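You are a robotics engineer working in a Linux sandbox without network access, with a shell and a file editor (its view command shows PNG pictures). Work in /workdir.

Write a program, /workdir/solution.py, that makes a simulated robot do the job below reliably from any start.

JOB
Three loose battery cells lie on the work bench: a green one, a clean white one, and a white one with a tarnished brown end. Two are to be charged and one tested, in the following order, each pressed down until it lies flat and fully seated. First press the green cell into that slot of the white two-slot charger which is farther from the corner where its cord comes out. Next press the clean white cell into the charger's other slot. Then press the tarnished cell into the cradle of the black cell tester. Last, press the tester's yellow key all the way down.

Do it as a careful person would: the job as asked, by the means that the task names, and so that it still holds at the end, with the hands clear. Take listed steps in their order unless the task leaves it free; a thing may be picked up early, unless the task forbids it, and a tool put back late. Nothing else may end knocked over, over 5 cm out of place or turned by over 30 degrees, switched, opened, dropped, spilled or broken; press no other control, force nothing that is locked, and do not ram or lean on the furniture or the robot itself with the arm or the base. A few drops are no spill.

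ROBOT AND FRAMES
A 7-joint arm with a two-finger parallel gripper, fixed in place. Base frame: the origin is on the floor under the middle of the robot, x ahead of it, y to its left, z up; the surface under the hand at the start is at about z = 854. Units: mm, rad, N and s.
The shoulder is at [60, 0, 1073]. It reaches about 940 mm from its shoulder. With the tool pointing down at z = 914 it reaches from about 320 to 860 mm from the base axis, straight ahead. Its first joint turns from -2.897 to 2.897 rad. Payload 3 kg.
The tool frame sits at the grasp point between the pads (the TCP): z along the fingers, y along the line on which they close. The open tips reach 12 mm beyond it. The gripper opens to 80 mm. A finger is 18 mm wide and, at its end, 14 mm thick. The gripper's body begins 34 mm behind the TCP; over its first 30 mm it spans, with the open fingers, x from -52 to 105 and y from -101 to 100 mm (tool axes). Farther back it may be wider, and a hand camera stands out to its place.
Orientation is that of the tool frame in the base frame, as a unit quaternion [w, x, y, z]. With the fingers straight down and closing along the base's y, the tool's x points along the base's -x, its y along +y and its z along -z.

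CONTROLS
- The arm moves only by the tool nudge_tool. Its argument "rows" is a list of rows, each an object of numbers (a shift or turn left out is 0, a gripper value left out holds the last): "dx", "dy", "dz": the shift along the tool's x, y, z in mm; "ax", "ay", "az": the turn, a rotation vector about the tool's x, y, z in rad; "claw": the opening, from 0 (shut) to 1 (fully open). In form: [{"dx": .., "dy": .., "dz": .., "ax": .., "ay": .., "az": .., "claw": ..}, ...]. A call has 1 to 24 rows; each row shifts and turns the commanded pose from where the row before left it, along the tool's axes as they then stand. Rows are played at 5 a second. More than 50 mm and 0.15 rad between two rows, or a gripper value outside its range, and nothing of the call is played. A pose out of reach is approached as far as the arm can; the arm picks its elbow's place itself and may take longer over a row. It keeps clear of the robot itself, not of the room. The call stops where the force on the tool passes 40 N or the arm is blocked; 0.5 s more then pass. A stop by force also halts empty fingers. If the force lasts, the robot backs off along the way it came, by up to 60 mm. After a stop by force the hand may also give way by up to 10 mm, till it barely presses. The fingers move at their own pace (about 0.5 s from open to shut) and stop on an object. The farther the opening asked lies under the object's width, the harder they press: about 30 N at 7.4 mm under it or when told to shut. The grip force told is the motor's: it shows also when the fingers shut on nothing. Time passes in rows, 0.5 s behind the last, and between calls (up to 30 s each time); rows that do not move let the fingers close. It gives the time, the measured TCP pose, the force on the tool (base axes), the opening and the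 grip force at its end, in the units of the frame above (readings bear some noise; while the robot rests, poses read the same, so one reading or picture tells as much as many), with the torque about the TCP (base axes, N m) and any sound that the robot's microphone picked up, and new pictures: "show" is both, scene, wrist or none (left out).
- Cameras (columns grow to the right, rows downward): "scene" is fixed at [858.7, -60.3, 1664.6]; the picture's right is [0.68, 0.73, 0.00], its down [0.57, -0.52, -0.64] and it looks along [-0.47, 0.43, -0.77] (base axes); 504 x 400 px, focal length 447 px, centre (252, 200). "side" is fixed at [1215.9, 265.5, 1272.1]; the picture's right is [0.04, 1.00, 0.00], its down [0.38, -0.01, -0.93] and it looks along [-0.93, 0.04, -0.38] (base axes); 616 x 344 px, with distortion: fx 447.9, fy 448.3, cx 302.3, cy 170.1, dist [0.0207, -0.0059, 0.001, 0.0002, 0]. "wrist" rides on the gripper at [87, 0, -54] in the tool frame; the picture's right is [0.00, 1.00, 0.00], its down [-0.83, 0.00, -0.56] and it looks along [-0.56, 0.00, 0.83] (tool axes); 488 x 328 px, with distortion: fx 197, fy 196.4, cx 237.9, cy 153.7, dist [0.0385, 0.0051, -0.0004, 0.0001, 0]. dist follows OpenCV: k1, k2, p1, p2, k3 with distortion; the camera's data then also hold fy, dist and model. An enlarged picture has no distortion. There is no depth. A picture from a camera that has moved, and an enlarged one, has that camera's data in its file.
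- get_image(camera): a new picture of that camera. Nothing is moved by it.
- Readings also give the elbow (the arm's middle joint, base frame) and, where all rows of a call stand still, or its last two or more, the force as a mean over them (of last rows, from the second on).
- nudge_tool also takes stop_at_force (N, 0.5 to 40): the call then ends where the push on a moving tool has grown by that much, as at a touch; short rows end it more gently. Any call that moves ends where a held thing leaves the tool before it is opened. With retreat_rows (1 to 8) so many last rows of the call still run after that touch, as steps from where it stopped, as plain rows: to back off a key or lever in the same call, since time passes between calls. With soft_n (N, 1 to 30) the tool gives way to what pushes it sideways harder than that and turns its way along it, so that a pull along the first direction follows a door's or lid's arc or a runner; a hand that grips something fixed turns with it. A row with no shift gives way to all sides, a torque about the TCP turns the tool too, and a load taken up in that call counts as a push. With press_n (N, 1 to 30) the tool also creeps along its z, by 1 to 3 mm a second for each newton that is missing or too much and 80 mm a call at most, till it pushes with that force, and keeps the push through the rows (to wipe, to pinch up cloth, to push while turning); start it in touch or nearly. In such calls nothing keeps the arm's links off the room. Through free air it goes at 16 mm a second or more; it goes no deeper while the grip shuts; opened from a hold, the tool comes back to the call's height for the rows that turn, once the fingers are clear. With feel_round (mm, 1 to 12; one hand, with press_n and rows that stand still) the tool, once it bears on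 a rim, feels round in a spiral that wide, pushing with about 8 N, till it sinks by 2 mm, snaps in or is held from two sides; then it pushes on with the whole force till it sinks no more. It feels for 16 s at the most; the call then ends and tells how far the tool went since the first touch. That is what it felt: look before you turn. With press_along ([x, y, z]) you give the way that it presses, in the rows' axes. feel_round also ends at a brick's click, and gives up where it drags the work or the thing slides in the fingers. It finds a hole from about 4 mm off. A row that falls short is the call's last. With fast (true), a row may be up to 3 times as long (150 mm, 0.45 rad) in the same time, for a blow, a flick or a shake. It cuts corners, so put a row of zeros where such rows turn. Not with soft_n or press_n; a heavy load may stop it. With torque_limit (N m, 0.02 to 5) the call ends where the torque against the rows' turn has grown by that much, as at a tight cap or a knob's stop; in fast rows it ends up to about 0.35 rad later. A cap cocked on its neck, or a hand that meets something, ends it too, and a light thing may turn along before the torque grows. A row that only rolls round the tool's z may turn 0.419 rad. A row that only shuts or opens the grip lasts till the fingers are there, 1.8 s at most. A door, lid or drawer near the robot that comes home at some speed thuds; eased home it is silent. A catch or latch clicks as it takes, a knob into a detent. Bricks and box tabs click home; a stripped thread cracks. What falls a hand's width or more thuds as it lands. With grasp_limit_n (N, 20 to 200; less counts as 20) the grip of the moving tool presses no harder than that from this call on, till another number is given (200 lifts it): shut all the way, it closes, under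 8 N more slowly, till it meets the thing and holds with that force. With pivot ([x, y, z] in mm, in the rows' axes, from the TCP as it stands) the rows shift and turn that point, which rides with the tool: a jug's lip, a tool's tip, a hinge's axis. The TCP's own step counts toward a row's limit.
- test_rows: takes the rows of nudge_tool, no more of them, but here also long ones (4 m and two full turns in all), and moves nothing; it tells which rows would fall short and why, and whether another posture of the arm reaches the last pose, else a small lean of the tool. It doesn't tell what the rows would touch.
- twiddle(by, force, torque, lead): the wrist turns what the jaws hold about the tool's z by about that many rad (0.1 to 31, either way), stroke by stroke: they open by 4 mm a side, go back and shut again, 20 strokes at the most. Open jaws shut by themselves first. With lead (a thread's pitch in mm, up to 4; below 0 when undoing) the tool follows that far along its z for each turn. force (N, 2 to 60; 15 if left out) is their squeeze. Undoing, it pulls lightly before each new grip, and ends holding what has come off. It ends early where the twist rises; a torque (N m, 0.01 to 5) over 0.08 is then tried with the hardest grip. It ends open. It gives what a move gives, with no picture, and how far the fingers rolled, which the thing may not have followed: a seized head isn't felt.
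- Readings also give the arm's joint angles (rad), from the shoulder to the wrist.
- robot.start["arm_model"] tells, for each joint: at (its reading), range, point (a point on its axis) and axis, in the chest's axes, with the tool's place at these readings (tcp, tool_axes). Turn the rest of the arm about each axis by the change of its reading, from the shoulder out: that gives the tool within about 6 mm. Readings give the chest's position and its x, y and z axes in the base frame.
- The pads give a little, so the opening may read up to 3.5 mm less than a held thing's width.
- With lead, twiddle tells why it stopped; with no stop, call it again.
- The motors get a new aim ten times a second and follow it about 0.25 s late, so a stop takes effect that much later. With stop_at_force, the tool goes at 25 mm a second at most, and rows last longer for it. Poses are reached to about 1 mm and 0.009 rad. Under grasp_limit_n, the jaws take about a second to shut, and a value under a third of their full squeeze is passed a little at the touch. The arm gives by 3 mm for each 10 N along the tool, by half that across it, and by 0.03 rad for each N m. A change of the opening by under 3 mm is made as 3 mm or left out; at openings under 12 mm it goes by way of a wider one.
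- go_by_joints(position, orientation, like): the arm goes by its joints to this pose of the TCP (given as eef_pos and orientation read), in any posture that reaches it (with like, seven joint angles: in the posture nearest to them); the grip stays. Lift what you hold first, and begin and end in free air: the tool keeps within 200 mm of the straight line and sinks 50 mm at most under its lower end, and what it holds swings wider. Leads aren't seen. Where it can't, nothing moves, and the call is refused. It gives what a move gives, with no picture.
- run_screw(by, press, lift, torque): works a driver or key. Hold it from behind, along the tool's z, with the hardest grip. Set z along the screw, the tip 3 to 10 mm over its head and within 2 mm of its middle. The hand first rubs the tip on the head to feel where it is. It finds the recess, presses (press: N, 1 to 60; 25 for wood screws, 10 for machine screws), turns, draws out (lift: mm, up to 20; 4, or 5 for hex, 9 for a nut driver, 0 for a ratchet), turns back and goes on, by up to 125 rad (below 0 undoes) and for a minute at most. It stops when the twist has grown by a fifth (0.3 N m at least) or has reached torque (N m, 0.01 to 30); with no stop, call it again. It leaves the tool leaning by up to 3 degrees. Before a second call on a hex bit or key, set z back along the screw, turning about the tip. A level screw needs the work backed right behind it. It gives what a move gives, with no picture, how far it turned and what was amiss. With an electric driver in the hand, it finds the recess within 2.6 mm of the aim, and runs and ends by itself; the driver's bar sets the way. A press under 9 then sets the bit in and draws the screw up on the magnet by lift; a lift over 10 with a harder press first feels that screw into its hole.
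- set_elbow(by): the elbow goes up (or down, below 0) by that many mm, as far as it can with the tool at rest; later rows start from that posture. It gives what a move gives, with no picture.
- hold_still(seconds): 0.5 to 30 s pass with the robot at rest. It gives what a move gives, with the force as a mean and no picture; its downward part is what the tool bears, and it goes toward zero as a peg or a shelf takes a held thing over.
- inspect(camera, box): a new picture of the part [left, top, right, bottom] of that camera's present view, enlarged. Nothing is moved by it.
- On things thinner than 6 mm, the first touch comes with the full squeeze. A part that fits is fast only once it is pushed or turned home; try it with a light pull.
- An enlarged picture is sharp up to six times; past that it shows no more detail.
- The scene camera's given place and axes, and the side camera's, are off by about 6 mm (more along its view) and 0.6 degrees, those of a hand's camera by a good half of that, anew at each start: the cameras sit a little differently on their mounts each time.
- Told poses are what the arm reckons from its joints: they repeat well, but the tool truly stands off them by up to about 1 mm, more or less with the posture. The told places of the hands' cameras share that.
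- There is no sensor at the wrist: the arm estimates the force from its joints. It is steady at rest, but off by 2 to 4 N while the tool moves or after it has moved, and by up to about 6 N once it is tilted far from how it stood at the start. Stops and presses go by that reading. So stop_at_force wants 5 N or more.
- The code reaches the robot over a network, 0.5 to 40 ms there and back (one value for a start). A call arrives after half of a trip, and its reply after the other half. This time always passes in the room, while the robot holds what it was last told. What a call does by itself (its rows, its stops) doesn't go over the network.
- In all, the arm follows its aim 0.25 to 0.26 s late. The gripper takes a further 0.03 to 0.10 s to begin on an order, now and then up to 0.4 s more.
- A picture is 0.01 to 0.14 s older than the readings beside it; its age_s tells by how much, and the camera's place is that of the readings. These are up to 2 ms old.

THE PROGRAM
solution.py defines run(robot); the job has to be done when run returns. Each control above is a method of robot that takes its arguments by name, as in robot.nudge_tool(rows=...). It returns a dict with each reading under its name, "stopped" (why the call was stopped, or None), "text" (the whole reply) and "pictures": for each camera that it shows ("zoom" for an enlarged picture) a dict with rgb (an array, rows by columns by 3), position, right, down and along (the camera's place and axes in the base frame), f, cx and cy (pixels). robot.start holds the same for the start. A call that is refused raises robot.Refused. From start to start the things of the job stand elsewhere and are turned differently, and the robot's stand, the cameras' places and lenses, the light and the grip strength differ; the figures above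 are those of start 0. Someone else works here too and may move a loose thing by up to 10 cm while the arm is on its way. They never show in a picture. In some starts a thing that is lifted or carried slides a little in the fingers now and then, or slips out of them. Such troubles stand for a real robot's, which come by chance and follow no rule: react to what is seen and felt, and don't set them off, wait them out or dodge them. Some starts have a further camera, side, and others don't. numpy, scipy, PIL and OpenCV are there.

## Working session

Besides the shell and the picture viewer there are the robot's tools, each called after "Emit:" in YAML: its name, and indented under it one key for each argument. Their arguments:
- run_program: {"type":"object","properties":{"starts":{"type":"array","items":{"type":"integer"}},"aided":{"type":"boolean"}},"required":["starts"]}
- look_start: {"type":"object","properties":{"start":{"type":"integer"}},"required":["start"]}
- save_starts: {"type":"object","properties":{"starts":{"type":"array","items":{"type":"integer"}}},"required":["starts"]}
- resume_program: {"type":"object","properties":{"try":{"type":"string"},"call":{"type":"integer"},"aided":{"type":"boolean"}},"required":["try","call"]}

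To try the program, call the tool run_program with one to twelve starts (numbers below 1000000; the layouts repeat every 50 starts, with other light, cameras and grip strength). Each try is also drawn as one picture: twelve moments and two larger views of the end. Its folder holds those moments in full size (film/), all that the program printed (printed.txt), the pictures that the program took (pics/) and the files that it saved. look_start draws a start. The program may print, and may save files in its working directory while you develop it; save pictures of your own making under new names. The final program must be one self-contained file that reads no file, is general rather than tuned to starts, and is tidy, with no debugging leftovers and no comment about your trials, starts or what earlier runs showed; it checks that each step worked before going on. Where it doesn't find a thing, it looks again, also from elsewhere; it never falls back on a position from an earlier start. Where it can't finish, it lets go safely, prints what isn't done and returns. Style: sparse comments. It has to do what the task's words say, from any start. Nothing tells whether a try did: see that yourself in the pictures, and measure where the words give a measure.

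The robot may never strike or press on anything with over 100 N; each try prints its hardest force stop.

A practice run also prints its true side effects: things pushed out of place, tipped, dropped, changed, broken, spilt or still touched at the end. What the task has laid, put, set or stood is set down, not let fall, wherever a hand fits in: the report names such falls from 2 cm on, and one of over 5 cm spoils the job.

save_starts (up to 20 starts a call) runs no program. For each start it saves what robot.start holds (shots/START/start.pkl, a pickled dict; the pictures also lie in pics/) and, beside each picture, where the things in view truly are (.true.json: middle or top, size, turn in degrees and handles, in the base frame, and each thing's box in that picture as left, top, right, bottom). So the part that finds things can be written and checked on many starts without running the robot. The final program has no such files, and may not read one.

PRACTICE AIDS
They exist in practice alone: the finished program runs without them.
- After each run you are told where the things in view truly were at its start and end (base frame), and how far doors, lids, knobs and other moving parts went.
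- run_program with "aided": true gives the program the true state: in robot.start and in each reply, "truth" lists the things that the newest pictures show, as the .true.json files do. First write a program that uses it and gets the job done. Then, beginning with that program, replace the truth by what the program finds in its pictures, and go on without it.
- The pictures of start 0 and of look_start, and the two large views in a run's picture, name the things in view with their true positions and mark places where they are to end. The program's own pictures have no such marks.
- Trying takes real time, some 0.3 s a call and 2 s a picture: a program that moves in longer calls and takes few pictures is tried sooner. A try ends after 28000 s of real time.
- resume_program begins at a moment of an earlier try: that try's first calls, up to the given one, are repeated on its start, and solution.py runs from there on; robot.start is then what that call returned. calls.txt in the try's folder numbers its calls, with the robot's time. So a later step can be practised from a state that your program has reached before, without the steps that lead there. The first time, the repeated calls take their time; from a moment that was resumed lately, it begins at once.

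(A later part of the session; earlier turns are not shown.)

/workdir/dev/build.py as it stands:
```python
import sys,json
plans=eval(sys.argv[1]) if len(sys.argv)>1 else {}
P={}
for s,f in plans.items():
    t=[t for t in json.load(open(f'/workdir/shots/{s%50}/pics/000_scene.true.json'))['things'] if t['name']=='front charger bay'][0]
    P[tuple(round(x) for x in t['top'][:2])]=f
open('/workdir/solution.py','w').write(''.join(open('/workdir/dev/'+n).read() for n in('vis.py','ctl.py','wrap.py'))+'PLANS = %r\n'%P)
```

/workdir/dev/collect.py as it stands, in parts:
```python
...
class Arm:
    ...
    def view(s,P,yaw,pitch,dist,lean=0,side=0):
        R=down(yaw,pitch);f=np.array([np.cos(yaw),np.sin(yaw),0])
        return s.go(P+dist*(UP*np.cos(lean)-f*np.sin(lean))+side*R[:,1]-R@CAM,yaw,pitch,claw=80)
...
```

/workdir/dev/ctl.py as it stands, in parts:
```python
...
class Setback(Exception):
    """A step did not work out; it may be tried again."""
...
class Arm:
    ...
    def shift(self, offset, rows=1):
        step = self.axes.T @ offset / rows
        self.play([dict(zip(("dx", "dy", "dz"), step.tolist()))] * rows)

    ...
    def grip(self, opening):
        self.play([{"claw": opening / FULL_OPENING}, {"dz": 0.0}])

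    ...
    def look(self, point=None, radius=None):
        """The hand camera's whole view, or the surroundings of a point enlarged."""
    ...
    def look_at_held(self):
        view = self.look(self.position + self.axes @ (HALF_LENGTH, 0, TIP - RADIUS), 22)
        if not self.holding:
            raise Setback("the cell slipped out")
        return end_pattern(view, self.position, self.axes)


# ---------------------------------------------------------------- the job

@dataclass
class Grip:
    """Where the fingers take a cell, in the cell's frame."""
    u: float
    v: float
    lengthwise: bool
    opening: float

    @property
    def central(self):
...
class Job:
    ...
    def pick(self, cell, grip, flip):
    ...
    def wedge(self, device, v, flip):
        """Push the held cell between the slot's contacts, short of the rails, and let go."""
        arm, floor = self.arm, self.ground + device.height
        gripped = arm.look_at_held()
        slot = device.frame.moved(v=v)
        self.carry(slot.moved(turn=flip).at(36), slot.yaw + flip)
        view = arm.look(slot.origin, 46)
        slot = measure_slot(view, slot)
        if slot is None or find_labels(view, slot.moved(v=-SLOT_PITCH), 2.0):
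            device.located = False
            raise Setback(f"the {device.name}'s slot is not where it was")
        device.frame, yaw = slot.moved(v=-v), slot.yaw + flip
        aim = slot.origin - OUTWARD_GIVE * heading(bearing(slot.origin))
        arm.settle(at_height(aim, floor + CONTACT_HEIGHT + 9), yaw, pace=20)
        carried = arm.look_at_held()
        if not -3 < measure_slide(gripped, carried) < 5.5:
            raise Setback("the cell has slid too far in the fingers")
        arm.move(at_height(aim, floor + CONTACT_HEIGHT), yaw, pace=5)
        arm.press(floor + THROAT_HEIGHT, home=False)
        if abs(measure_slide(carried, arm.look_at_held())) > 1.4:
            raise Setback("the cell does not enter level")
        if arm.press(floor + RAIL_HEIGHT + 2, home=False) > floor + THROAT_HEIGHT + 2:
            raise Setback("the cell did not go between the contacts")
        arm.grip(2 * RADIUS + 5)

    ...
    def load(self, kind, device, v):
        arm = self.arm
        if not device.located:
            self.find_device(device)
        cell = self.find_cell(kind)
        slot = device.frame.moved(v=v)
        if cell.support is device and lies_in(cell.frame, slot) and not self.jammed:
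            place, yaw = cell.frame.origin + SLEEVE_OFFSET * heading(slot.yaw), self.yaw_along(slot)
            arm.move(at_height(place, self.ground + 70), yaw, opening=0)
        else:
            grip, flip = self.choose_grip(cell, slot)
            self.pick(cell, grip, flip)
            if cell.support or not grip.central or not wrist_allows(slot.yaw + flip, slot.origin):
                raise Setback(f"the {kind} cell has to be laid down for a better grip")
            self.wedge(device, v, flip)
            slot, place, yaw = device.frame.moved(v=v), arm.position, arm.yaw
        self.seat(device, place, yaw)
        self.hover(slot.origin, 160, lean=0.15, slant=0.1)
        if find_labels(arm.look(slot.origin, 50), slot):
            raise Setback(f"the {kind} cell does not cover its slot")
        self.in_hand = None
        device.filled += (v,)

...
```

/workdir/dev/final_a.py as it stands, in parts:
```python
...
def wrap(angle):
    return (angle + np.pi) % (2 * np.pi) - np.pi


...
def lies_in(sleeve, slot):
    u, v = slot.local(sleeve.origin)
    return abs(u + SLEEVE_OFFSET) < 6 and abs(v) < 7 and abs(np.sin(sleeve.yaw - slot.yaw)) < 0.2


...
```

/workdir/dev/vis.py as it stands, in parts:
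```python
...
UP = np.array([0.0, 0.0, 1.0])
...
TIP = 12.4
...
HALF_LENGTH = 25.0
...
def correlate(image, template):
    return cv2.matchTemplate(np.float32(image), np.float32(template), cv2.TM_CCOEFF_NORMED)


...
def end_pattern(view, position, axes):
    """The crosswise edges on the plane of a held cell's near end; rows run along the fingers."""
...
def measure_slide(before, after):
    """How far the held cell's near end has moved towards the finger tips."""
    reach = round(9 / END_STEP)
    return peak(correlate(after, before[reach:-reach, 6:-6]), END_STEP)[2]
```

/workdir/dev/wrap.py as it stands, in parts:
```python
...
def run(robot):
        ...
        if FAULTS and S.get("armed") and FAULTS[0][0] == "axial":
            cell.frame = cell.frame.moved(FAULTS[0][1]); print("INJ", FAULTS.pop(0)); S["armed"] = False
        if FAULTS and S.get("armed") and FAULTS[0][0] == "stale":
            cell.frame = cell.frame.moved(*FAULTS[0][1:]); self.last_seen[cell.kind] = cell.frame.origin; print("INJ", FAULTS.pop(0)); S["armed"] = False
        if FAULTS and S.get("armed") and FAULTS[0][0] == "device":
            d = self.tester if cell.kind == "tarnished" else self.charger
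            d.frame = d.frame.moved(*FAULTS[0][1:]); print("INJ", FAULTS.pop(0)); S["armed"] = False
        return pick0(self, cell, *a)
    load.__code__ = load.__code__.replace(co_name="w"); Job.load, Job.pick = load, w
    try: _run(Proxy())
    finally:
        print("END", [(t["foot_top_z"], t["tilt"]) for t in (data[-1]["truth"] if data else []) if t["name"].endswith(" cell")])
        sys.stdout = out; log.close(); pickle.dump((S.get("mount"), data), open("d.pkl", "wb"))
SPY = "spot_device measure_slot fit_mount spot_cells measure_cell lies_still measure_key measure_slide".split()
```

```bash
cd /workdir && sed -n 60,90p runs/029_start41/calls.txt | tr '\n' ';'; python3 - <<'E'
from PIL import Image
ims=[Image.open(f'/workdir/runs/029_start41/pics/{n}_zoom.png').convert('RGB').resize((600,403)) for n in('074','079','082','091')]
o=Image.new('RGB',(1200,806))
for i,m in enumerate(ims): o.paste(m,(i%2*600,i//2*403))
o.save('/workdir/dev/a.png')
E
cat dev/vis.py dev/ctl.py > solution.py; cat >> solution.py <<'E'

def run(robot):
    robot.start.setdefault("pictures", {})
    r = robot.get_image(camera="wrist")
    robot.start["pictures"]["wrist"] = r["pictures"]["wrist"]
    robot.start.update({k: v for k, v in robot.hold_still(seconds=0.5).items() if k != "pictures"})
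    arm = Arm(robot)
    def show():
        T = robot.get_image(camera="wrist")["truth"]
        print(arm.position, arm.force, [(t["name"][:8], t.get("centre") or t.get("top"), t.get("yaw"), t.get("tilt"), t.get("foot_top_z")) for t in T if t["name"] in ("rechargeable cell", "front charger bay", "cell charger") and np.linalg.norm((t.get("centre") or t.get("top")) - arm.position) < 90])
    show()
    for i in range(8):
        arm.shift(2.5 * UP, 1); show()
E
```

```text
60 51.8 s nudge_tool;61 52.9 s nudge_tool;62 53.6 s nudge_tool;63 54.8 s nudge_tool;64 55.8 s hold_still;65 55.8 s inspect;66 57.4 s nudge_tool;67 62.3 s nudge_tool;68 63.3 s hold_still;69 63.4 s inspect;70 64.7 s nudge_tool;71 65.7 s hold_still;72 65.8 s inspect;73 67.1 s nudge_tool;74 68.0 s nudge_tool;75 69.0 s nudge_tool;76 69.9 s nudge_tool;77 70.8 s nudge_tool;78 72.0 s nudge_tool;79 73.0 s hold_still;80 73.0 s inspect;81 73.1 s get_image;82 74.3 s nudge_tool;83 79.7 s nudge_tool;84 80.6 s nudge_tool;85 82.6 s nudge_tool;86 83.5 s nudge_tool;87 84.5 s nudge_tool;88 85.4 s nudge_tool;89 86.3 s nudge_tool;90 87.3 s nudge_tool;
```

View /workdir/dev/a.png

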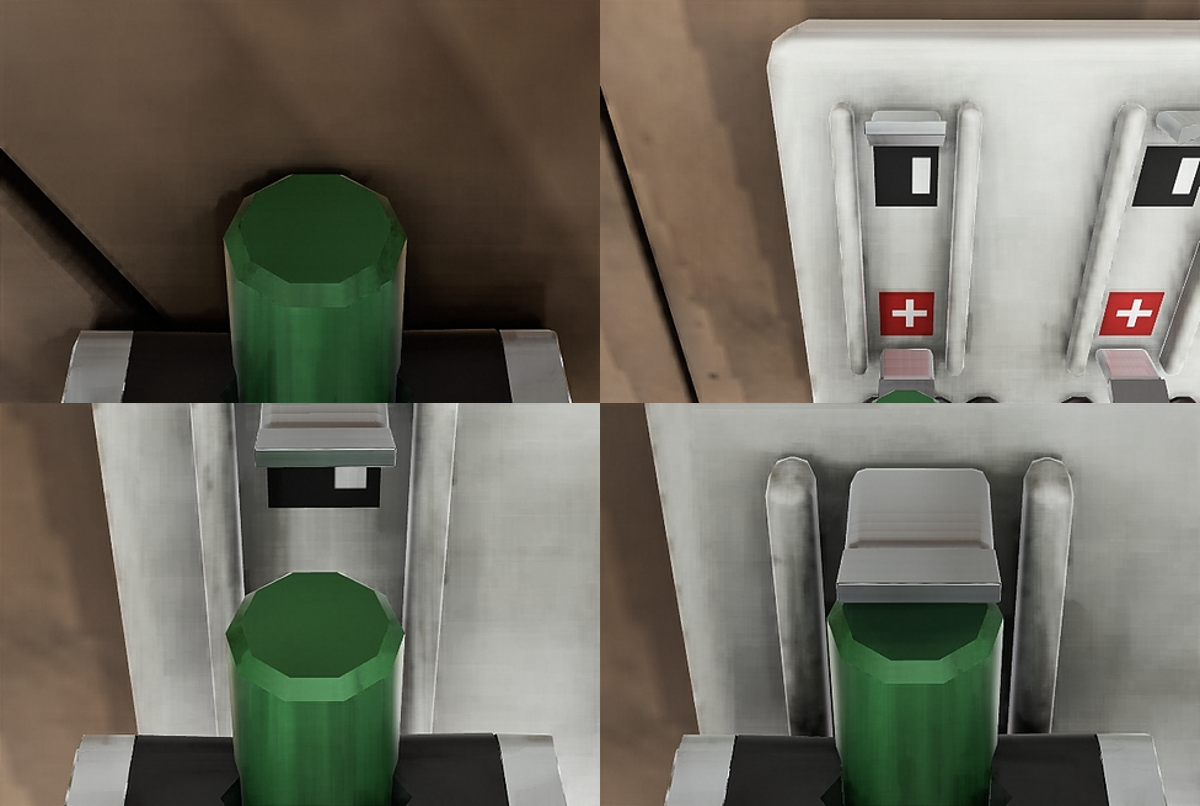

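Emit:
resume_program:
  try: "029_start41"
  call: 79
  aided: true

```text
start 41: the program ran to its end; ended at 80 s after 19 calls; force stops 0; side effects: cell is still touched; picture: runs/031_start41/film.png
truly, at the start (base frame, mm): rechargeable cell middle [386.0, 485.0, 853.0], turned 103.0 degrees; front charger bay top [512.0, 460.0, 872.0], turned -49.0 degrees; rechargeable cell middle [342.0, 174.0, 853.0], turned -65.0 degrees; back charger bay top [550.0, 493.0, 872.0], turned -49.0 degrees; tarnished cell middle [532.0, 105.0, 853.0], turned -119.0 degrees; tester cradle top [632.0, 286.0, 868.0], turned -49.0 degrees; cell tester test key middle [699.0, 300.0, 875.0], slid to -0.0 (shut 0.0, open 5.0); cell charger middle [545.0, 476.0, 868.0], turned -49.0 degrees; left work bench drawer middle [357.0, 359.0, 735.0], slid to 0.0 (shut 0.0, open 320.0); cell tester middle [662.0, 312.0, 866.0], turned -49.0 degrees
truly, at the end (base frame, mm): rechargeable cell middle [511.0, 460.0, 905.0], turned -49.0 degrees; front charger bay top [509.0, 459.0, 891.0], turned -49.0 degrees; rechargeable cell middle [342.0, 174.0, 853.0], turned -65.0 degrees; back charger bay top [546.0, 491.0, 881.0], turned -49.0 degrees; tarnished cell middle [532.0, 105.0, 853.0], turned -119.0 degrees; tester cradle top [632.0, 286.0, 868.0], turned -49.0 degrees; cell tester test key middle [699.0, 300.0, 875.0], slid to -0.0 (shut 0.0, open 5.0); cell charger middle [541.0, 473.0, 880.0], turned -49.0 degrees; cell tester middle [662.0, 312.0, 866.0], turned -49.0 degrees; cell charger cord middle [514.0, 681.0, 861.0]; left work bench drawer middle [357.0, 359.0, 735.0], slid to 0.0 (shut 0.0, open 320.0); cell tray middle [793.0, 466.0,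 854.0], turned -49.0 degrees; cell charger plug middle [530.0, 794.0, 966.0], turned -49.0 degrees; lantern door middle [778.0, 674.0, 937.0], turned to 0.0 degrees (shut 0.0, open 120.0); lantern door middle [890.0, 546.0, 937.0], turned to 0.0 degrees (shut 0.0, open 120.0); stick lighter middle [776.0, 120.0, 857.0], turned -49.0 degrees
truly, parts that move: cell tester test key slides from 0 (shut) to 5 (open) mm: -0 at the start, -0 to -0 on the way, -0 at the end; left work bench drawer slides from 0 (shut) to 320 (open) mm: 0 at the start, 0 to 0 on the way, 0 at the end; lantern door turns from 0 (shut) to 120 (open) degrees: 0 at the start, 0 to 0 on the way, 0 at the end; lantern door turns from 0 (shut) to 120 (open) degrees: 0 at the start, 0 to 0 on the way, 0 at the end; stick lighter trigger slides from 0 (shut) to 5 (open) mm: -0 at the start, -0 to -0 on the way, -0 at the end; wind-up lamp crank turns from 0 (shut) to 360 (open) degrees: -0 at the start, -0 to -0 on the way, -0 at the end; lantern door turns from 0 (shut) to 120 (open) degrees: 0 at the start, 0 to 0 on the way, 0 at the end
[510.4 460.1 894.4] [-0.6 -1.2  2.5] [('recharge', [511.0, 460.0, 886.0], -49.0, 0, [879.0, 893.0]), ('front ch', [511.0, 460.0, 872.0], -49.0, None, None), ('cell cha', [544.0, 476.0, 868.0], -49.0, 0, [846.0, 890.0])]
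[510.4 460.3 896.9] [-1.   0.5 -2.7] [('recharge', [511.0, 460.0, 888.0], -49.0, 0, [881.0, 895.0]), ('front ch', [511.0, 460.0, 874.0], -49.0, None, None), ('cell cha', [544.0, 476.0, 869.0], -49.0, 1, [846.0, 893.0])]
[510.5 460.2 899.6] [ 0.8 -0.5 -3.4] [('recharge', [511.0, 460.0, 891.0], -49.0, 0, [884.0, 898.0]), ('front ch', [510.0, 460.0, 877.0], -49.0, None, None), ('cell cha', [543.0, 475.0, 871.0], -49.0, 3, [846.0, 896.0])]
[510.2 460.2 901.6] [ 0.2 -0.9 -1.6] [('recharge', [511.0, 460.0, 893.0], -49.0, 0, [886.0, 900.0]), ('front ch', [510.0, 460.0, 879.0], -49.0, None, None), ('cell cha', [543.0, 475.0, 872.0], -49.0, 4, [846.0, 898.0])]
[510.2 460.2 904.3] [-0.6 -0.3 -2. ] [('recharge', [511.0, 460.0, 895.0], -49.0, 0, [888.0, 902.0]), ('front ch', [510.0, 459.0, 881.0], -49.0, None, None), ('cell cha', [542.0, 474.0, 874.0], -49.0, 6, [846.0, 902.0])]
[510.4 460.2 906.6] [ 0.5 -1.6 -3.7] [('recharge', [511.0, 460.0, 898.0], -49.0, 0, [891.0, 905.0]), ('front ch', [510.0, 459.0, 884.0], -49.0, None, None), ('cell cha', [542.0, 474.0, 875.0], -49.0, 7, [846.0, 905.0])]
[510.5 460.4 909.2] [ 0.2 -1.  -2.8] [('recharge', [511.0, 460.0, 900.0], -49.0, 0, [893.0, 907.0]), ('front ch', [509.0, 459.0, 886.0], -49.0, None, None), ('cell cha', [542.0, 474.0, 877.0], -49.0, 9, [846.0, 908.0])]
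[510.4 460.3 911.4] [ 0.2  1.1 -3.8] [('recharge', [511.0, 460.0, 903.0], -49.0, 0, [896.0, 910.0]), ('front ch', [509.0, 459.0, 889.0], -49.0, None, None), ('cell cha', [541.0, 474.0, 878.0], -49.0, 10, [846.0, 911.0])]
[510.5 460.2 914.1] [-1.2 -0.5 -3.4] [('recharge', [511.0, 460.0, 905.0], -49.0, 0, [898.0, 912.0]), ('front ch', [509.0, 459.0, 891.0], -49.0, None, None), ('cell cha', [541.0, 473.0, 880.0], -49.0, 11, [847.0, 914.0])]
```

```bash
cd /workdir && python3 - <<'E'
import re,glob
vals=[]
for d in sorted(glob.glob('runs/0[123]*')):
    try: L=open(d+'/log.txt').read().split('\n')
    except: continue
    for i,l in enumerate(L):
        if '> measure_slide' in l and 'press' in L[i-2]:
            v=float(l.split()[-1]); t=re.search(r' t(\d+)',L[i-1]); t=int(t[1]) if t else None
            vals.append(v)
            if abs(v)>0.8 or (t or 0)>2: print(d[5:],round(v,1),L[i-3].split(' ',2)[2][:60],'||',L[i-1].split('cell')[-1][:90],L[i+1][:40] if L[i+1].startswith('Set') else '')
import numpy as np
print(len(vals),np.percentile(vals,[5,25,50,75,95]))
E
grep -h "Setback" runs/0[123]*/log.txt | cut -c1-70 | sort | uniq -c | sort -rn
```

```text
011_start17 2.5 66.2 [445.7, 474.5, 905.0] [2.3, 0.8, 10.8] 12.9 39.8 cell [ ||  [-6.5 -0.5  4.2] t12 slot [445.0, 475.0] c[-5.6  0.5] t[0.9 0.1]  Setback: the cell does not enter level
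011_start19 1.9 167.2 [601.7, 379.0, 900.7] [0.5, -0.4, 7.7] 13.3 22.8 cell  ||  [-5.9 -0.1  3.5] t14 slot [602.0, 378.0] c[5.  0.4] t[-0.9  0.5]  
011_start21 -0.2 120.9 [559.9, 448.1, 904.7] [1.0, -0.4, 0.5] 13.0 24.4 cell  ||  [-1.2  0.3  5.9] t90 slot [560.0, 449.0] c[-0.6 -0.8] t[ 0.6 -0.5]  
011_start22 -0.2 96.3 [536.0, 451.1, 891.2] [0.8, -1.3, 14.4] 12.8 42.9 cell  ||  [-0.8  0.8  7.1] t90 slot [536.0, 452.0] c[ 0.1 -1.4] t[ 0.9 -0.6]  
011_start22 -0.9 298.9 [574.8, 486.0, 891.0] [1.1, -0.2, 10.9] 12.8 43.1 cell ||  [-0.9 -0.4  8. ] t45 slot [575.0, 486.0] c[ 0.8 -0.6] t[-0.  -0.2]  
011_start22 -0.0 370.8 [651.1, 273.7, 887.6] [0.3, -0.3, 1.5] 12.8 43.2 cell  ||  [-0.4 -0.2  5.7] t90 slot [652.0, 274.0] c[-0.6 -0.8] t[-0.3 -0.9]  
012_start21 0.0 392.5 [675.4, 269.3, 900.6] [-1.8, -0.5, 7.2] 13.0 23.7 cell ||  [ 0.2 -0.6  6.6] t180 slot [676.0, 270.0] c[ 0.1 -1.4] t[ 0.3 -0.9]  
024_start267509 0.1 70.0 [528.4, 498.7, 902.5] [-0.1, 0.6, 0.9] 12.9 37.7 cell [ ||  [-0.3  0.1  6.6] t3 slot [529.0, 499.0] c[-0.7 -0.7] t[-0.4 -0.6]  
026_start14 -0.3 141.5 [513.5, 527.8, 892.8] [-1.0, -0.3, 4.1] 12.7 43.9 cell ||  [-3.3  0.   9.8] t5 slot [512.0, 530.0] c[-0.7 -0.7] t[ 2.6 -0.7]  
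113 [-5.71041518e-01 -2.00890202e-01 -3.03266512e-04  2.12753762e-01
  4.69548365e-01]
     24 Setback: injected drop
     13 Setback: the charger's slot is not where it was
     10 Setback: the charger was not found
      9 Setback: the tarnished cell was not found
      8 Setback: the cell did not go home
      3 Setback: the white cell was missed
      3 Setback: the white cell needs a better grip
      3 Setback: the white cell has to be laid down for a better grip
      3 Setback: the tarnished cell has to be laid down for a better grip
      2 Setback: the white cell was not found
      2 Setback: the white cell has moved
      2 Setback: the tester's slot is not where it was
      2 Setback: the tarnished cell needs a better grip
      2 Setback: the tarnished cell has moved
      2 Setback: the green cell needs a better grip
      2 Setback: stopped in row 2: the force on the tool passed its limit at 4
      1 Setback: the green cell has to be laid down for a better grip
      1 Setback: the green cell has moved
      1 Setback: the fingers did not get down beside the white cell
      1 Setback: the cell has slid too far in the fingers
      1 Setback: the cell does not enter level
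      1 Setback: stopped in row 3: the held thing left the tool; the commanded
      1 Setback: stopped in row 3: the force on the tool changed by as much as
      1 Setback: stopped in row 2: the force on the tool changed by as much as
      1 Setback: stopped in row 1: the force on the tool passed its limit at 8
      1 Setback: stopped in row 1: the force on the tool passed its limit at 4
      1 Setback: a pose was out of reach
```

```bash
cd /workdir && python3 - <<'E'
p='dev/ctl.py'; s=open(p).read()
s=s.replace('''        return end_pattern(view, self.position, self.axes)
''','''        return end_pattern(view, self.position, self.axes)

    def pulls_free(self):
        """Try the held cell with a short lift; a wedged one would carry its device away."""
        def beyond_cell():
            return self.look(self.position + self.axes @ (HALF_LENGTH + 7, 0, TIP), 10)

        before = beyond_cell()
        self.shift(5 * UP, 3)
        if not looks_alike(before, beyond_cell()):
            return True
        self.shift(-5 * UP, 3)
        return False
''')
s=s.replace('''        if abs(measure_slide(carried, arm.look_at_held())) > 1.4:
''','''        if not -3.5 < measure_slide(carried, arm.look_at_held()) < 1.4 and arm.pulls_free():
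''')
open(p,'w').write(s)
p='dev/vis.py'; s=open(p).read()
s=s.rstrip('\n')+'''


def looks_alike(*views):
    """Whether two pictures have their level edges in the same places."""
    edges = [np.diff(cv2.GaussianBlur(np.log(view.rgb + 20), (0, 0), 6), axis=0) for view in views]
    return correlate(*edges).max() > 0.6
'''
open(p,'w').write(s)
E
grep -B2 "measure_slide 2.5" runs/011_start17/log.txt | cut -c1-100;  grep -B2 "measure_slide 1.[89]" runs/011_start19/log.txt | cut -c1-100; grep "wedge/look_at_held" runs/030_start40/log.txt | cut -c1-120
cat dev/vis.py dev/ctl.py > solution.py; cat >> solution.py <<'E'

def looks_alike(*views):
    from PIL import Image
    edges = [np.diff(cv2.GaussianBlur(np.log(view.rgb + 20), (0, 0), 6), axis=0) for view in views]
    Image.fromarray(np.uint8(np.hstack([v.rgb for v in views]))).save("pair.png")
    print(correlate(*edges), [v.rgb.shape for v in views])
    return correlate(*edges).max() > 0.6

def run(robot):
    robot.start.setdefault("pictures", {})
    robot.start["pictures"]["wrist"] = robot.get_image(camera="wrist")["pictures"]["wrist"]
    arm = Arm(robot)
    print("free", arm.pulls_free())
E
```

```text
75 load/wedge/press/push/shift 67.1 [445.7, 474.5, 905.2] [0.2, 0.9, 1.3] 12.9 39.9 cell [-6.5 -0.5 
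76 load/wedge/look_at_held/look 68.1 [445.7, 474.5, 905.2] [0.2, 1.0, 1.0] 12.9 39.9 cell [-6.5 -0.5
  > measure_slide 2.5240619853138924
182 load/wedge/press/push/shift 168.1 [601.7, 379.0, 900.6] [0.2, -0.3, 7.7] 13.3 22.4 cell [-5.9 -0
183 load/wedge/look_at_held/look 169.1 [601.7, 379.0, 900.5] [0.1, -0.9, 7.1] 13.3 23.0 cell [-5.9 -
  > measure_slide 1.9085472710430622
65 load/wedge/look_at_held/look 56.0 [256.5, 513.9, 857.9] [0.4, -1.1, 0.9] 12.9 27.0 cell [ 0.1 -0.5  5.9] t0 
72 load/wedge/look_at_held/look 63.0 [397.5, 533.6, 908.7] [-0.3, 0.5, 1.7] 12.9 26.7 cell [ 0.1 -0.7  6.7] t0 slot [398
81 load/wedge/look_at_held/look 71.2 [397.6, 534.3, 894.1] [-0.5, 1.2, 2.5] 12.9 27.1 cell [ 0.5 -0.   7.1] t0 slot [398
119 load/wedge/look_at_held/look 107.8 [362.5, 239.1, 857.8] [-0.9, -0.4, 2.0] 12.9 27.1 cell [-0.6  0.8  5.8] t0 
127 load/wedge/look_at_held/look 117.3 [430.9, 571.8, 909.3] [-1.2, 0.3, 0.2] 12.9 27.0 cell [ 0.8 -0.4  6.3] t0 slot [4
137 load/wedge/look_at_held/look 126.4 [430.1, 570.7, 894.3] [-0.4, 2.1, 1.4] 12.9 27.2 cell [0.9 0.9 6.3] t0 slot [430.
175 load/wedge/look_at_held/look 161.4 [510.1, 133.8, 858.2] [-1.0, 1.0, 1.5] 12.9 27.3 cell [-0.7  0.6  6.2] t0 
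182 load/wedge/look_at_held/look 171.9 [537.8, 376.3, 905.6] [-1.3, 2.1, 1.1] 12.9 26.5 cell [-0.3 -0.7  5.6] t1 slot [5
191 load/wedge/look_at_held/look 180.1 [538.0, 376.5, 890.2] [-0.5, -0.5, 2.1] 12.9 27.6 cell [-0.9 -1.1  6.2] t1 slot [
```

Emit:
resume_program:
  try: "029_start41"
  call: 79

```text
start 41: the program ran to its end; ended at 78 s after 7 calls; force stops 0; side effects: cell is still touched; picture: runs/032_start41/film.png
truly, at the start (base frame, mm): rechargeable cell middle [386.0, 485.0, 853.0], turned 103.0 degrees; front charger bay top [512.0, 460.0, 872.0], turned -49.0 degrees; rechargeable cell middle [342.0, 174.0, 853.0], turned -65.0 degrees; back charger bay top [550.0, 493.0, 872.0], turned -49.0 degrees; tarnished cell middle [532.0, 105.0, 853.0], turned -119.0 degrees; tester cradle top [632.0, 286.0, 868.0], turned -49.0 degrees; cell tester test key middle [699.0, 300.0, 875.0], slid to -0.0 (shut 0.0, open 5.0); cell charger middle [545.0, 476.0, 868.0], turned -49.0 degrees; left work bench drawer middle [357.0, 359.0, 735.0], slid to 0.0 (shut 0.0, open 320.0); cell tester middle [662.0, 312.0, 866.0], turned -49.0 degrees
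truly, at the end (base frame, mm): rechargeable cell middle [511.0, 460.0, 886.0], turned -49.0 degrees; front charger bay top [511.0, 460.0, 872.0], turned -49.0 degrees; rechargeable cell middle [342.0, 174.0, 853.0], turned -65.0 degrees; back charger bay top [548.0, 493.0, 872.0], turned -49.0 degrees; tarnished cell middle [532.0, 105.0, 853.0], turned -119.0 degrees; tester cradle top [632.0, 286.0, 868.0], turned -49.0 degrees; cell tester test key middle [699.0, 300.0, 875.0], slid to -0.0 (shut 0.0, open 5.0); cell charger middle [544.0, 476.0, 868.0], turned -49.0 degrees; cell tester middle [662.0, 312.0, 866.0], turned -49.0 degrees; cell charger cord middle [516.0, 682.0, 860.0]; left work bench drawer middle [357.0, 359.0, 735.0], slid to 0.0 (shut 0.0, open 320.0); cell tray middle [793.0, 466.0, 854.0], turned -49.0 degrees; lantern door middle [778.0, 674.0, 937.0], turned to 0.0 degrees (shut 0.0, open 120.0); stick lighter middle [776.0, 120.0, 857.0], turned -49.0 degrees; lantern door middle [890.0, 546.0, 937.0], turned to 0.0 degrees (shut 0.0, open 120.0); stick lighter trigger middle [760.0, 139.0, 875.0], slid to -0.0 (shut 0.0, open 5.0)
truly, parts that move: cell tester test key slides from 0 (shut) to 5 (open) mm: -0 at the start, -0 to -0 on the way, -0 at the end; left work bench drawer slides from 0 (shut) to 320 (open) mm: 0 at the start, 0 to 0 on the way, 0 at the end; lantern door turns from 0 (shut) to 120 (open) degrees: 0 at the start, 0 to 0 on the way, 0 at the end; lantern door turns from 0 (shut) to 120 (open) degrees: 0 at the start, 0 to 0 on the way, 0 at the end; stick lighter trigger slides from 0 (shut) to 5 (open) mm: -0 at the start, -0 to -0 on the way, -0 at the end
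[[0.86124253]] [(327, 488, 3), (327, 488, 3)]
free False
```

```bash
cd /workdir && python3 - <<'E'
p='dev/vis.py'; s=open(p).read()
s=s.replace('''    edges = [np.diff(cv2.GaussianBlur(np.log(view.rgb + 20), (0, 0), 6), axis=0) for view in views]
    return correlate(*edges).max() > 0.6
''','''    lights = [cv2.GaussianBlur(np.log(cv2.resize(view.rgb, (240, 160)) + 20), (0, 0), 3) for view in views]
    return correlate(*np.diff(lights, axis=1)).max() > 0.6
''')
open(p,'w').write(s)
E
cat dev/vis.py dev/ctl.py > solution.py; cat >> solution.py <<'E'

_c = correlate
def correlate(a, b):
    r = _c(a, b); print(r); return r

def run(robot):
    robot.start.setdefault("pictures", {})
    robot.start["pictures"]["wrist"] = robot.get_image(camera="wrist")["pictures"]["wrist"]
    arm = Arm(robot)
    print("free", arm.pulls_free())
    arm.shift(15 * UP, 3)
E
```

```text
(no output)
```

Emit:
resume_program:
  try: "011_start17"
  call: 76

```text
start 17: the program ran to its end; ended at 72 s after 7 calls; force stops 0; side effects: cell is still touched; picture: runs/033_start17/film.png
truly, at the start (base frame, mm): rechargeable cell middle [139.0, 445.0, 862.0], turned 6.0 degrees; front charger bay top [445.0, 475.0, 881.0], turned -40.0 degrees; rechargeable cell middle [405.0, 198.0, 862.0], turned 91.0 degrees; back charger bay top [477.0, 513.0, 881.0], turned -40.0 degrees; tarnished cell middle [501.0, 75.0, 862.0], turned 27.0 degrees; tester cradle top [590.0, 321.0, 877.0], turned -40.0 degrees; cell tester test key middle [654.0, 346.0, 884.0], slid to -0.0 (shut 0.0, open 5.0); cell charger middle [475.0, 496.0, 877.0], turned -40.0 degrees; cell charger plug middle [411.0, 808.0, 975.0], turned -40.0 degrees
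truly, at the end (base frame, mm): rechargeable cell middle [441.0, 478.0, 921.0], turned -40.0 degrees; front charger bay top [445.0, 475.0, 881.0], turned -40.0 degrees; rechargeable cell middle [405.0, 198.0, 862.0], turned 91.0 degrees; back charger bay top [477.0, 513.0, 881.0], turned -40.0 degrees; tarnished cell middle [501.0, 75.0, 862.0], turned 27.0 degrees; tester cradle top [590.0, 321.0, 877.0], turned -40.0 degrees; cell tester test key middle [654.0, 346.0, 884.0], slid to -0.0 (shut 0.0, open 5.0); cell charger middle [475.0, 496.0, 877.0], turned -40.0 degrees; cell tester middle [616.0, 352.0, 875.0], turned -40.0 degrees; cell charger cord middle [415.0, 695.0, 869.0]; left work bench drawer middle [307.0, 351.0, 744.0], slid to 0.0 (shut 0.0, open 320.0); cell tray middle [721.0, 524.0, 863.0], turned -40.0 degrees; lantern door middle [674.0, 728.0, 946.0], turned to 0.0 degrees (shut 0.0, open 120.0); lantern door middle [805.0, 619.0, 946.0], turned to 0.0 degrees (shut 0.0, open 120.0); stick lighter middle [759.0, 180.0, 866.0], turned -40.0 degrees; stick lighter trigger middle [740.0, 196.0, 884.0], slid to -0.0 (shut 0.0, open 5.0)
truly, parts that move: cell tester test key slides from 0 (shut) to 5 (open) mm: -0 at the start, -0 to -0 on the way, -0 at the end; lantern door turns from 0 (shut) to 120 (open) degrees: 0 at the start, 0 to 0 on the way, 0 at the end; lantern door turns from 0 (shut) to 120 (open) degrees: 0 at the start, 0 to 0 on the way, 0 at the end; left work bench drawer slides from 0 (shut) to 320 (open) mm: 0 at the start, 0 to 0 on the way, 0 at the end; stick lighter trigger slides from 0 (shut) to 5 (open) mm: -0 at the start, -0 to -0 on the way, -0 at the end; wind-up lamp crank turns from 0 (shut) to 360 (open)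 degrees: -0 at the start, -0 to -0 on the way, -0 at the end
[[-0.11753155]]
free True
```

Emit:
resume_program:
  try: "011_start19"
  call: 183

```text
start 19: the program ran to its end; ended at 173 s after 7 calls; force stops 0; side effects: cell is still touched; picture: runs/034_start19/film.png
truly, at the start (base frame, mm): rechargeable cell middle [118.0, 487.0, 862.0], turned 52.0 degrees; front charger bay top [463.0, 538.0, 881.0], turned -42.0 degrees; rechargeable cell middle [331.0, 361.0, 862.0], turned -116.0 degrees; back charger bay top [497.0, 575.0, 881.0], turned -42.0 degrees; tarnished cell middle [579.0, 298.0, 862.0], turned 24.0 degrees; tester cradle top [602.0, 379.0, 877.0], turned -42.0 degrees; cell tester test key middle [667.0, 401.0, 884.0], slid to -0.0 (shut 0.0, open 5.0); cell charger middle [494.0, 558.0, 877.0], turned -42.0 degrees; left work bench drawer middle [320.0, 421.0, 744.0], slid to 0.0 (shut 0.0, open 320.0); cell charger cord middle [443.0, 759.0, 870.0]; cell tester middle [629.0, 408.0, 875.0], turned -42.0 degrees; cell charger plug middle [443.0, 872.0, 975.0], turned -42.0 degrees
truly, at the end (base frame, mm): rechargeable cell middle [463.0, 540.0, 888.0], turned -41.0 degrees; front charger bay top [463.0, 539.0, 881.0], turned -41.0 degrees; rechargeable cell middle [494.0, 576.0, 888.0], turned -41.0 degrees; back charger bay top [495.0, 577.0, 881.0], turned -41.0 degrees; tarnished cell middle [605.0, 374.0, 914.0], turned -42.0 degrees; tester cradle top [602.0, 378.0, 877.0], turned -42.0 degrees; cell tester test key middle [667.0, 401.0, 885.0], slid to -0.0 (shut 0.0, open 5.0); cell tester middle [629.0, 408.0, 875.0], turned -42.0 degrees; stick lighter middle [765.0, 231.0, 866.0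], turned -42.0 degrees; stick lighter trigger middle [746.0, 247.0, 884.0], slid to -0.0 (shut 0.0, open 5.0); cell charger middle [493.0, 559.0, 877.0], turned -41.0 degrees; candle snuffer middle [821.0, 287.0, 872.0], turned -42.0 degrees; cell tray middle [741.0, 576.0, 863.0], turned -42.0 degrees; left work bench drawer middle [320.0, 421.0, 744.0], slid to 0.0 (shut 0.0, open 320.0); lantern door middle [828.0, 667.0, 946.0], turned to 0.0 degrees (shut 0.0, open 120.0); lantern door middle [703.0, 781.0, 946.0], turned to 0.0 degrees (shut 0.0, open 120.0)
truly, parts that move: cell tester test key slides from 0 (shut) to 5 (open) mm: -0 at the start, -0 to -0 on the way, -0 at the end; left work bench drawer slides from 0 (shut) to 320 (open) mm: 0 at the start, 0 to 0 on the way, 0 at the end; lantern door turns from 0 (shut) to 120 (open) degrees: 0 at the start, 0 to 0 on the way, 0 at the end; lantern door turns from 0 (shut) to 120 (open) degrees: 0 at the start, 0 to 0 on the way, 0 at the end; stick lighter trigger slides from 0 (shut) to 5 (open) mm: -0 at the start, -0 to -0 on the way, -0 at the end; wind-up lamp crank turns from 0 (shut) to 360 (open) degrees: -0 at the start, -0 to -0 on the way, -0 at the end; lantern door turns from 0 (shut) to 120 (open) degrees: 0 at the start, 0 to 0 on the way, 0 at the end; middle work bench drawer slides from 0 (shut) to 320 (open) mm: 0 at the start, 0 to 0 on the way, 0 at the end
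[[0.24467431]]
free True
```

Emit:
resume_program:
  try: "030_start40"
  call: 191

```text
start 40: the program ran to its end; ended at 186 s after 8 calls; force stops 0; side effects: cell is still touched; picture: runs/035_start40/film.png
truly, at the start (base frame, mm): rechargeable cell middle [256.0, 514.0, 852.0], turned -69.0 degrees; front charger bay top [398.0, 535.0, 871.0], turned -41.0 degrees; rechargeable cell middle [363.0, 240.0, 852.0], turned 10.0 degrees; back charger bay top [431.0, 572.0, 871.0], turned -41.0 degrees; tarnished cell middle [511.0, 134.0, 852.0], turned 151.0 degrees; tester cradle top [539.0, 377.0, 867.0], turned -41.0 degrees; cell tester test key middle [604.0, 400.0, 874.0], slid to -0.0 (shut 0.0, open 5.0); cell charger middle [429.0, 554.0, 867.0], turned -41.0 degrees; cell tester middle [566.0, 407.0, 865.0], turned -41.0 degrees
truly, at the end (base frame, mm): rechargeable cell middle [397.0, 535.0, 878.0], turned -42.0 degrees; front charger bay top [397.0, 535.0, 871.0], turned -41.0 degrees; rechargeable cell middle [430.0, 572.0, 878.0], turned -42.0 degrees; back charger bay top [430.0, 572.0, 871.0], turned -41.0 degrees; tarnished cell middle [537.0, 378.0, 899.0], turned -41.0 degrees; tester cradle top [537.0, 377.0, 882.0], turned -41.0 degrees; cell tester test key middle [602.0, 400.0, 880.0], slid to -0.0 (shut 0.0, open 5.0); cell tester middle [563.0, 406.0, 874.0], turned -41.0 degrees; stick lighter middle [704.0, 232.0, 856.0], turned -41.0 degrees; stick lighter trigger middle [685.0, 248.0, 874.0], slid to -0.0 (shut 0.0, open 5.0); cell charger middle [428.0, 554.0, 867.0], turned -41.0 degrees; candle snuffer middle [760.0, 289.0, 861.0], turned -41.0 degrees; cell tray middle [675.0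, 577.0, 853.0], turned -41.0 degrees; left work bench drawer middle [257.0, 415.0, 734.0], slid to 0.0 (shut 0.0, open 320.0); wind-up lamp crank middle [883.0, 328.0, 900.0], turned to -0.0 degrees (shut 0.0, open 360.0); middle work bench drawer middle [637.0, 80.0, 734.0], slid to 0.0 (shut 0.0, open 320.0)
truly, parts that move: cell tester test key slides from 0 (shut) to 5 (open) mm: -0 at the start, -0 to -0 on the way, -0 at the end; lantern door turns from 0 (shut) to 120 (open) degrees: 0 at the start, 0 to 0 on the way, 0 at the end; lantern door turns from 0 (shut) to 120 (open) degrees: 0 at the start, 0 to 0 on the way, 0 at the end; left work bench drawer slides from 0 (shut) to 320 (open) mm: 0 at the start, 0 to 0 on the way, 0 at the end; stick lighter trigger slides from 0 (shut) to 5 (open) mm: -0 at the start, -0 to -0 on the way, -0 at the end; wind-up lamp crank turns from 0 (shut) to 360 (open) degrees: -0 at the start, -0 to -0 on the way, -0 at the end; lantern door turns from 0 (shut) to 120 (open) degrees: 0 at the start, 0 to 0 on the way, 0 at the end; middle work bench drawer slides from 0 (shut) to 320 (open) mm: 0 at the start, 0 to 0 on the way, 0 at the end
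[[0.92789733]]
free False
```

```bash
cd /workdir && python3 - <<'E'
p='dev/ctl.py'; s=open(p).read()
s=s.replace('''        if cell.support is device and lies_in(cell.frame, slot) and not self.jammed:
''','''        in_slot = cell.support is device and lies_in(cell.frame, slot)
        if in_slot and not self.jammed:
''')
s=s.replace('''            self.pick(cell, grip, flip)
''','''            self.pick(cell, grip, flip)
            if in_slot and not arm.pulls_free():
                arm.grip(grip.opening)
                raise Setback(f"the {kind} cell sticks in its slot")
''')
open(p,'w').write(s)
p='dev/wrap.py'; s=open(p).read()
s=s.replace('''    load.__code__ =''','''    press0, slide0 = Arm.press, measure_slide
    def press(self, bottom, home=True):
        S["pressed"] = not home
        if home and FAULTS and S.get("armed") and FAULTS[0][0] == "short":
            print("INJ", FAULTS[0]); S["armed"] = False; press0(self, bottom + FAULTS.pop(0)[1], False); return bottom + 5.5
        return press0(self, bottom, home)
    def slide(a, b):
        r = slide0(a, b)
        if S.get("pressed") and FAULTS and S.get("armed") and FAULTS[0][0] == "slide":
            print("INJ", FAULTS.pop(0)); S["armed"] = False; return 2.0
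        return r
    Arm.press = press; globals()["measure_slide"] = slide
    load.__code__ =''').replace('measure_slide".split()','measure_slide looks_alike".split()')
open(p,'w').write(s)
E
ls shots | tr '\n' ' '; python3 dev/build.py "{14:[('short',7),('slide',),('short',7)],17:[('slide',),('short',7),('slide',)],19:[('axial',6),('axial',-6),('axial',5)],20:[('axial',-5),('axial',4),('axial',-6)]}"
```

```text
0 1 10 104907 106 11 12 13 14 15 16 17 18 19 194986 2 20 21 22 220203 2258 22583 227170 229458 23 232510 23456 239924 24 242131 244456 25 26 26731 267509 27 279317 28 29 29774 3 30 303908 30501 31 32 32125 33 34 35 36 37 398105 399771 4 442671 459208 467072 471375 481979 495235 5 511604 519551 553309 56 567762 579765 583534 596903 6 619919 66222 7 709777 719880 729683 761161 797961 797976 799358 8 800925 804473 827086 840825 841285 876413 878314 9 901006 936760 945265 960828 967034 9702 971562 98468 984819 984837 998550 
```

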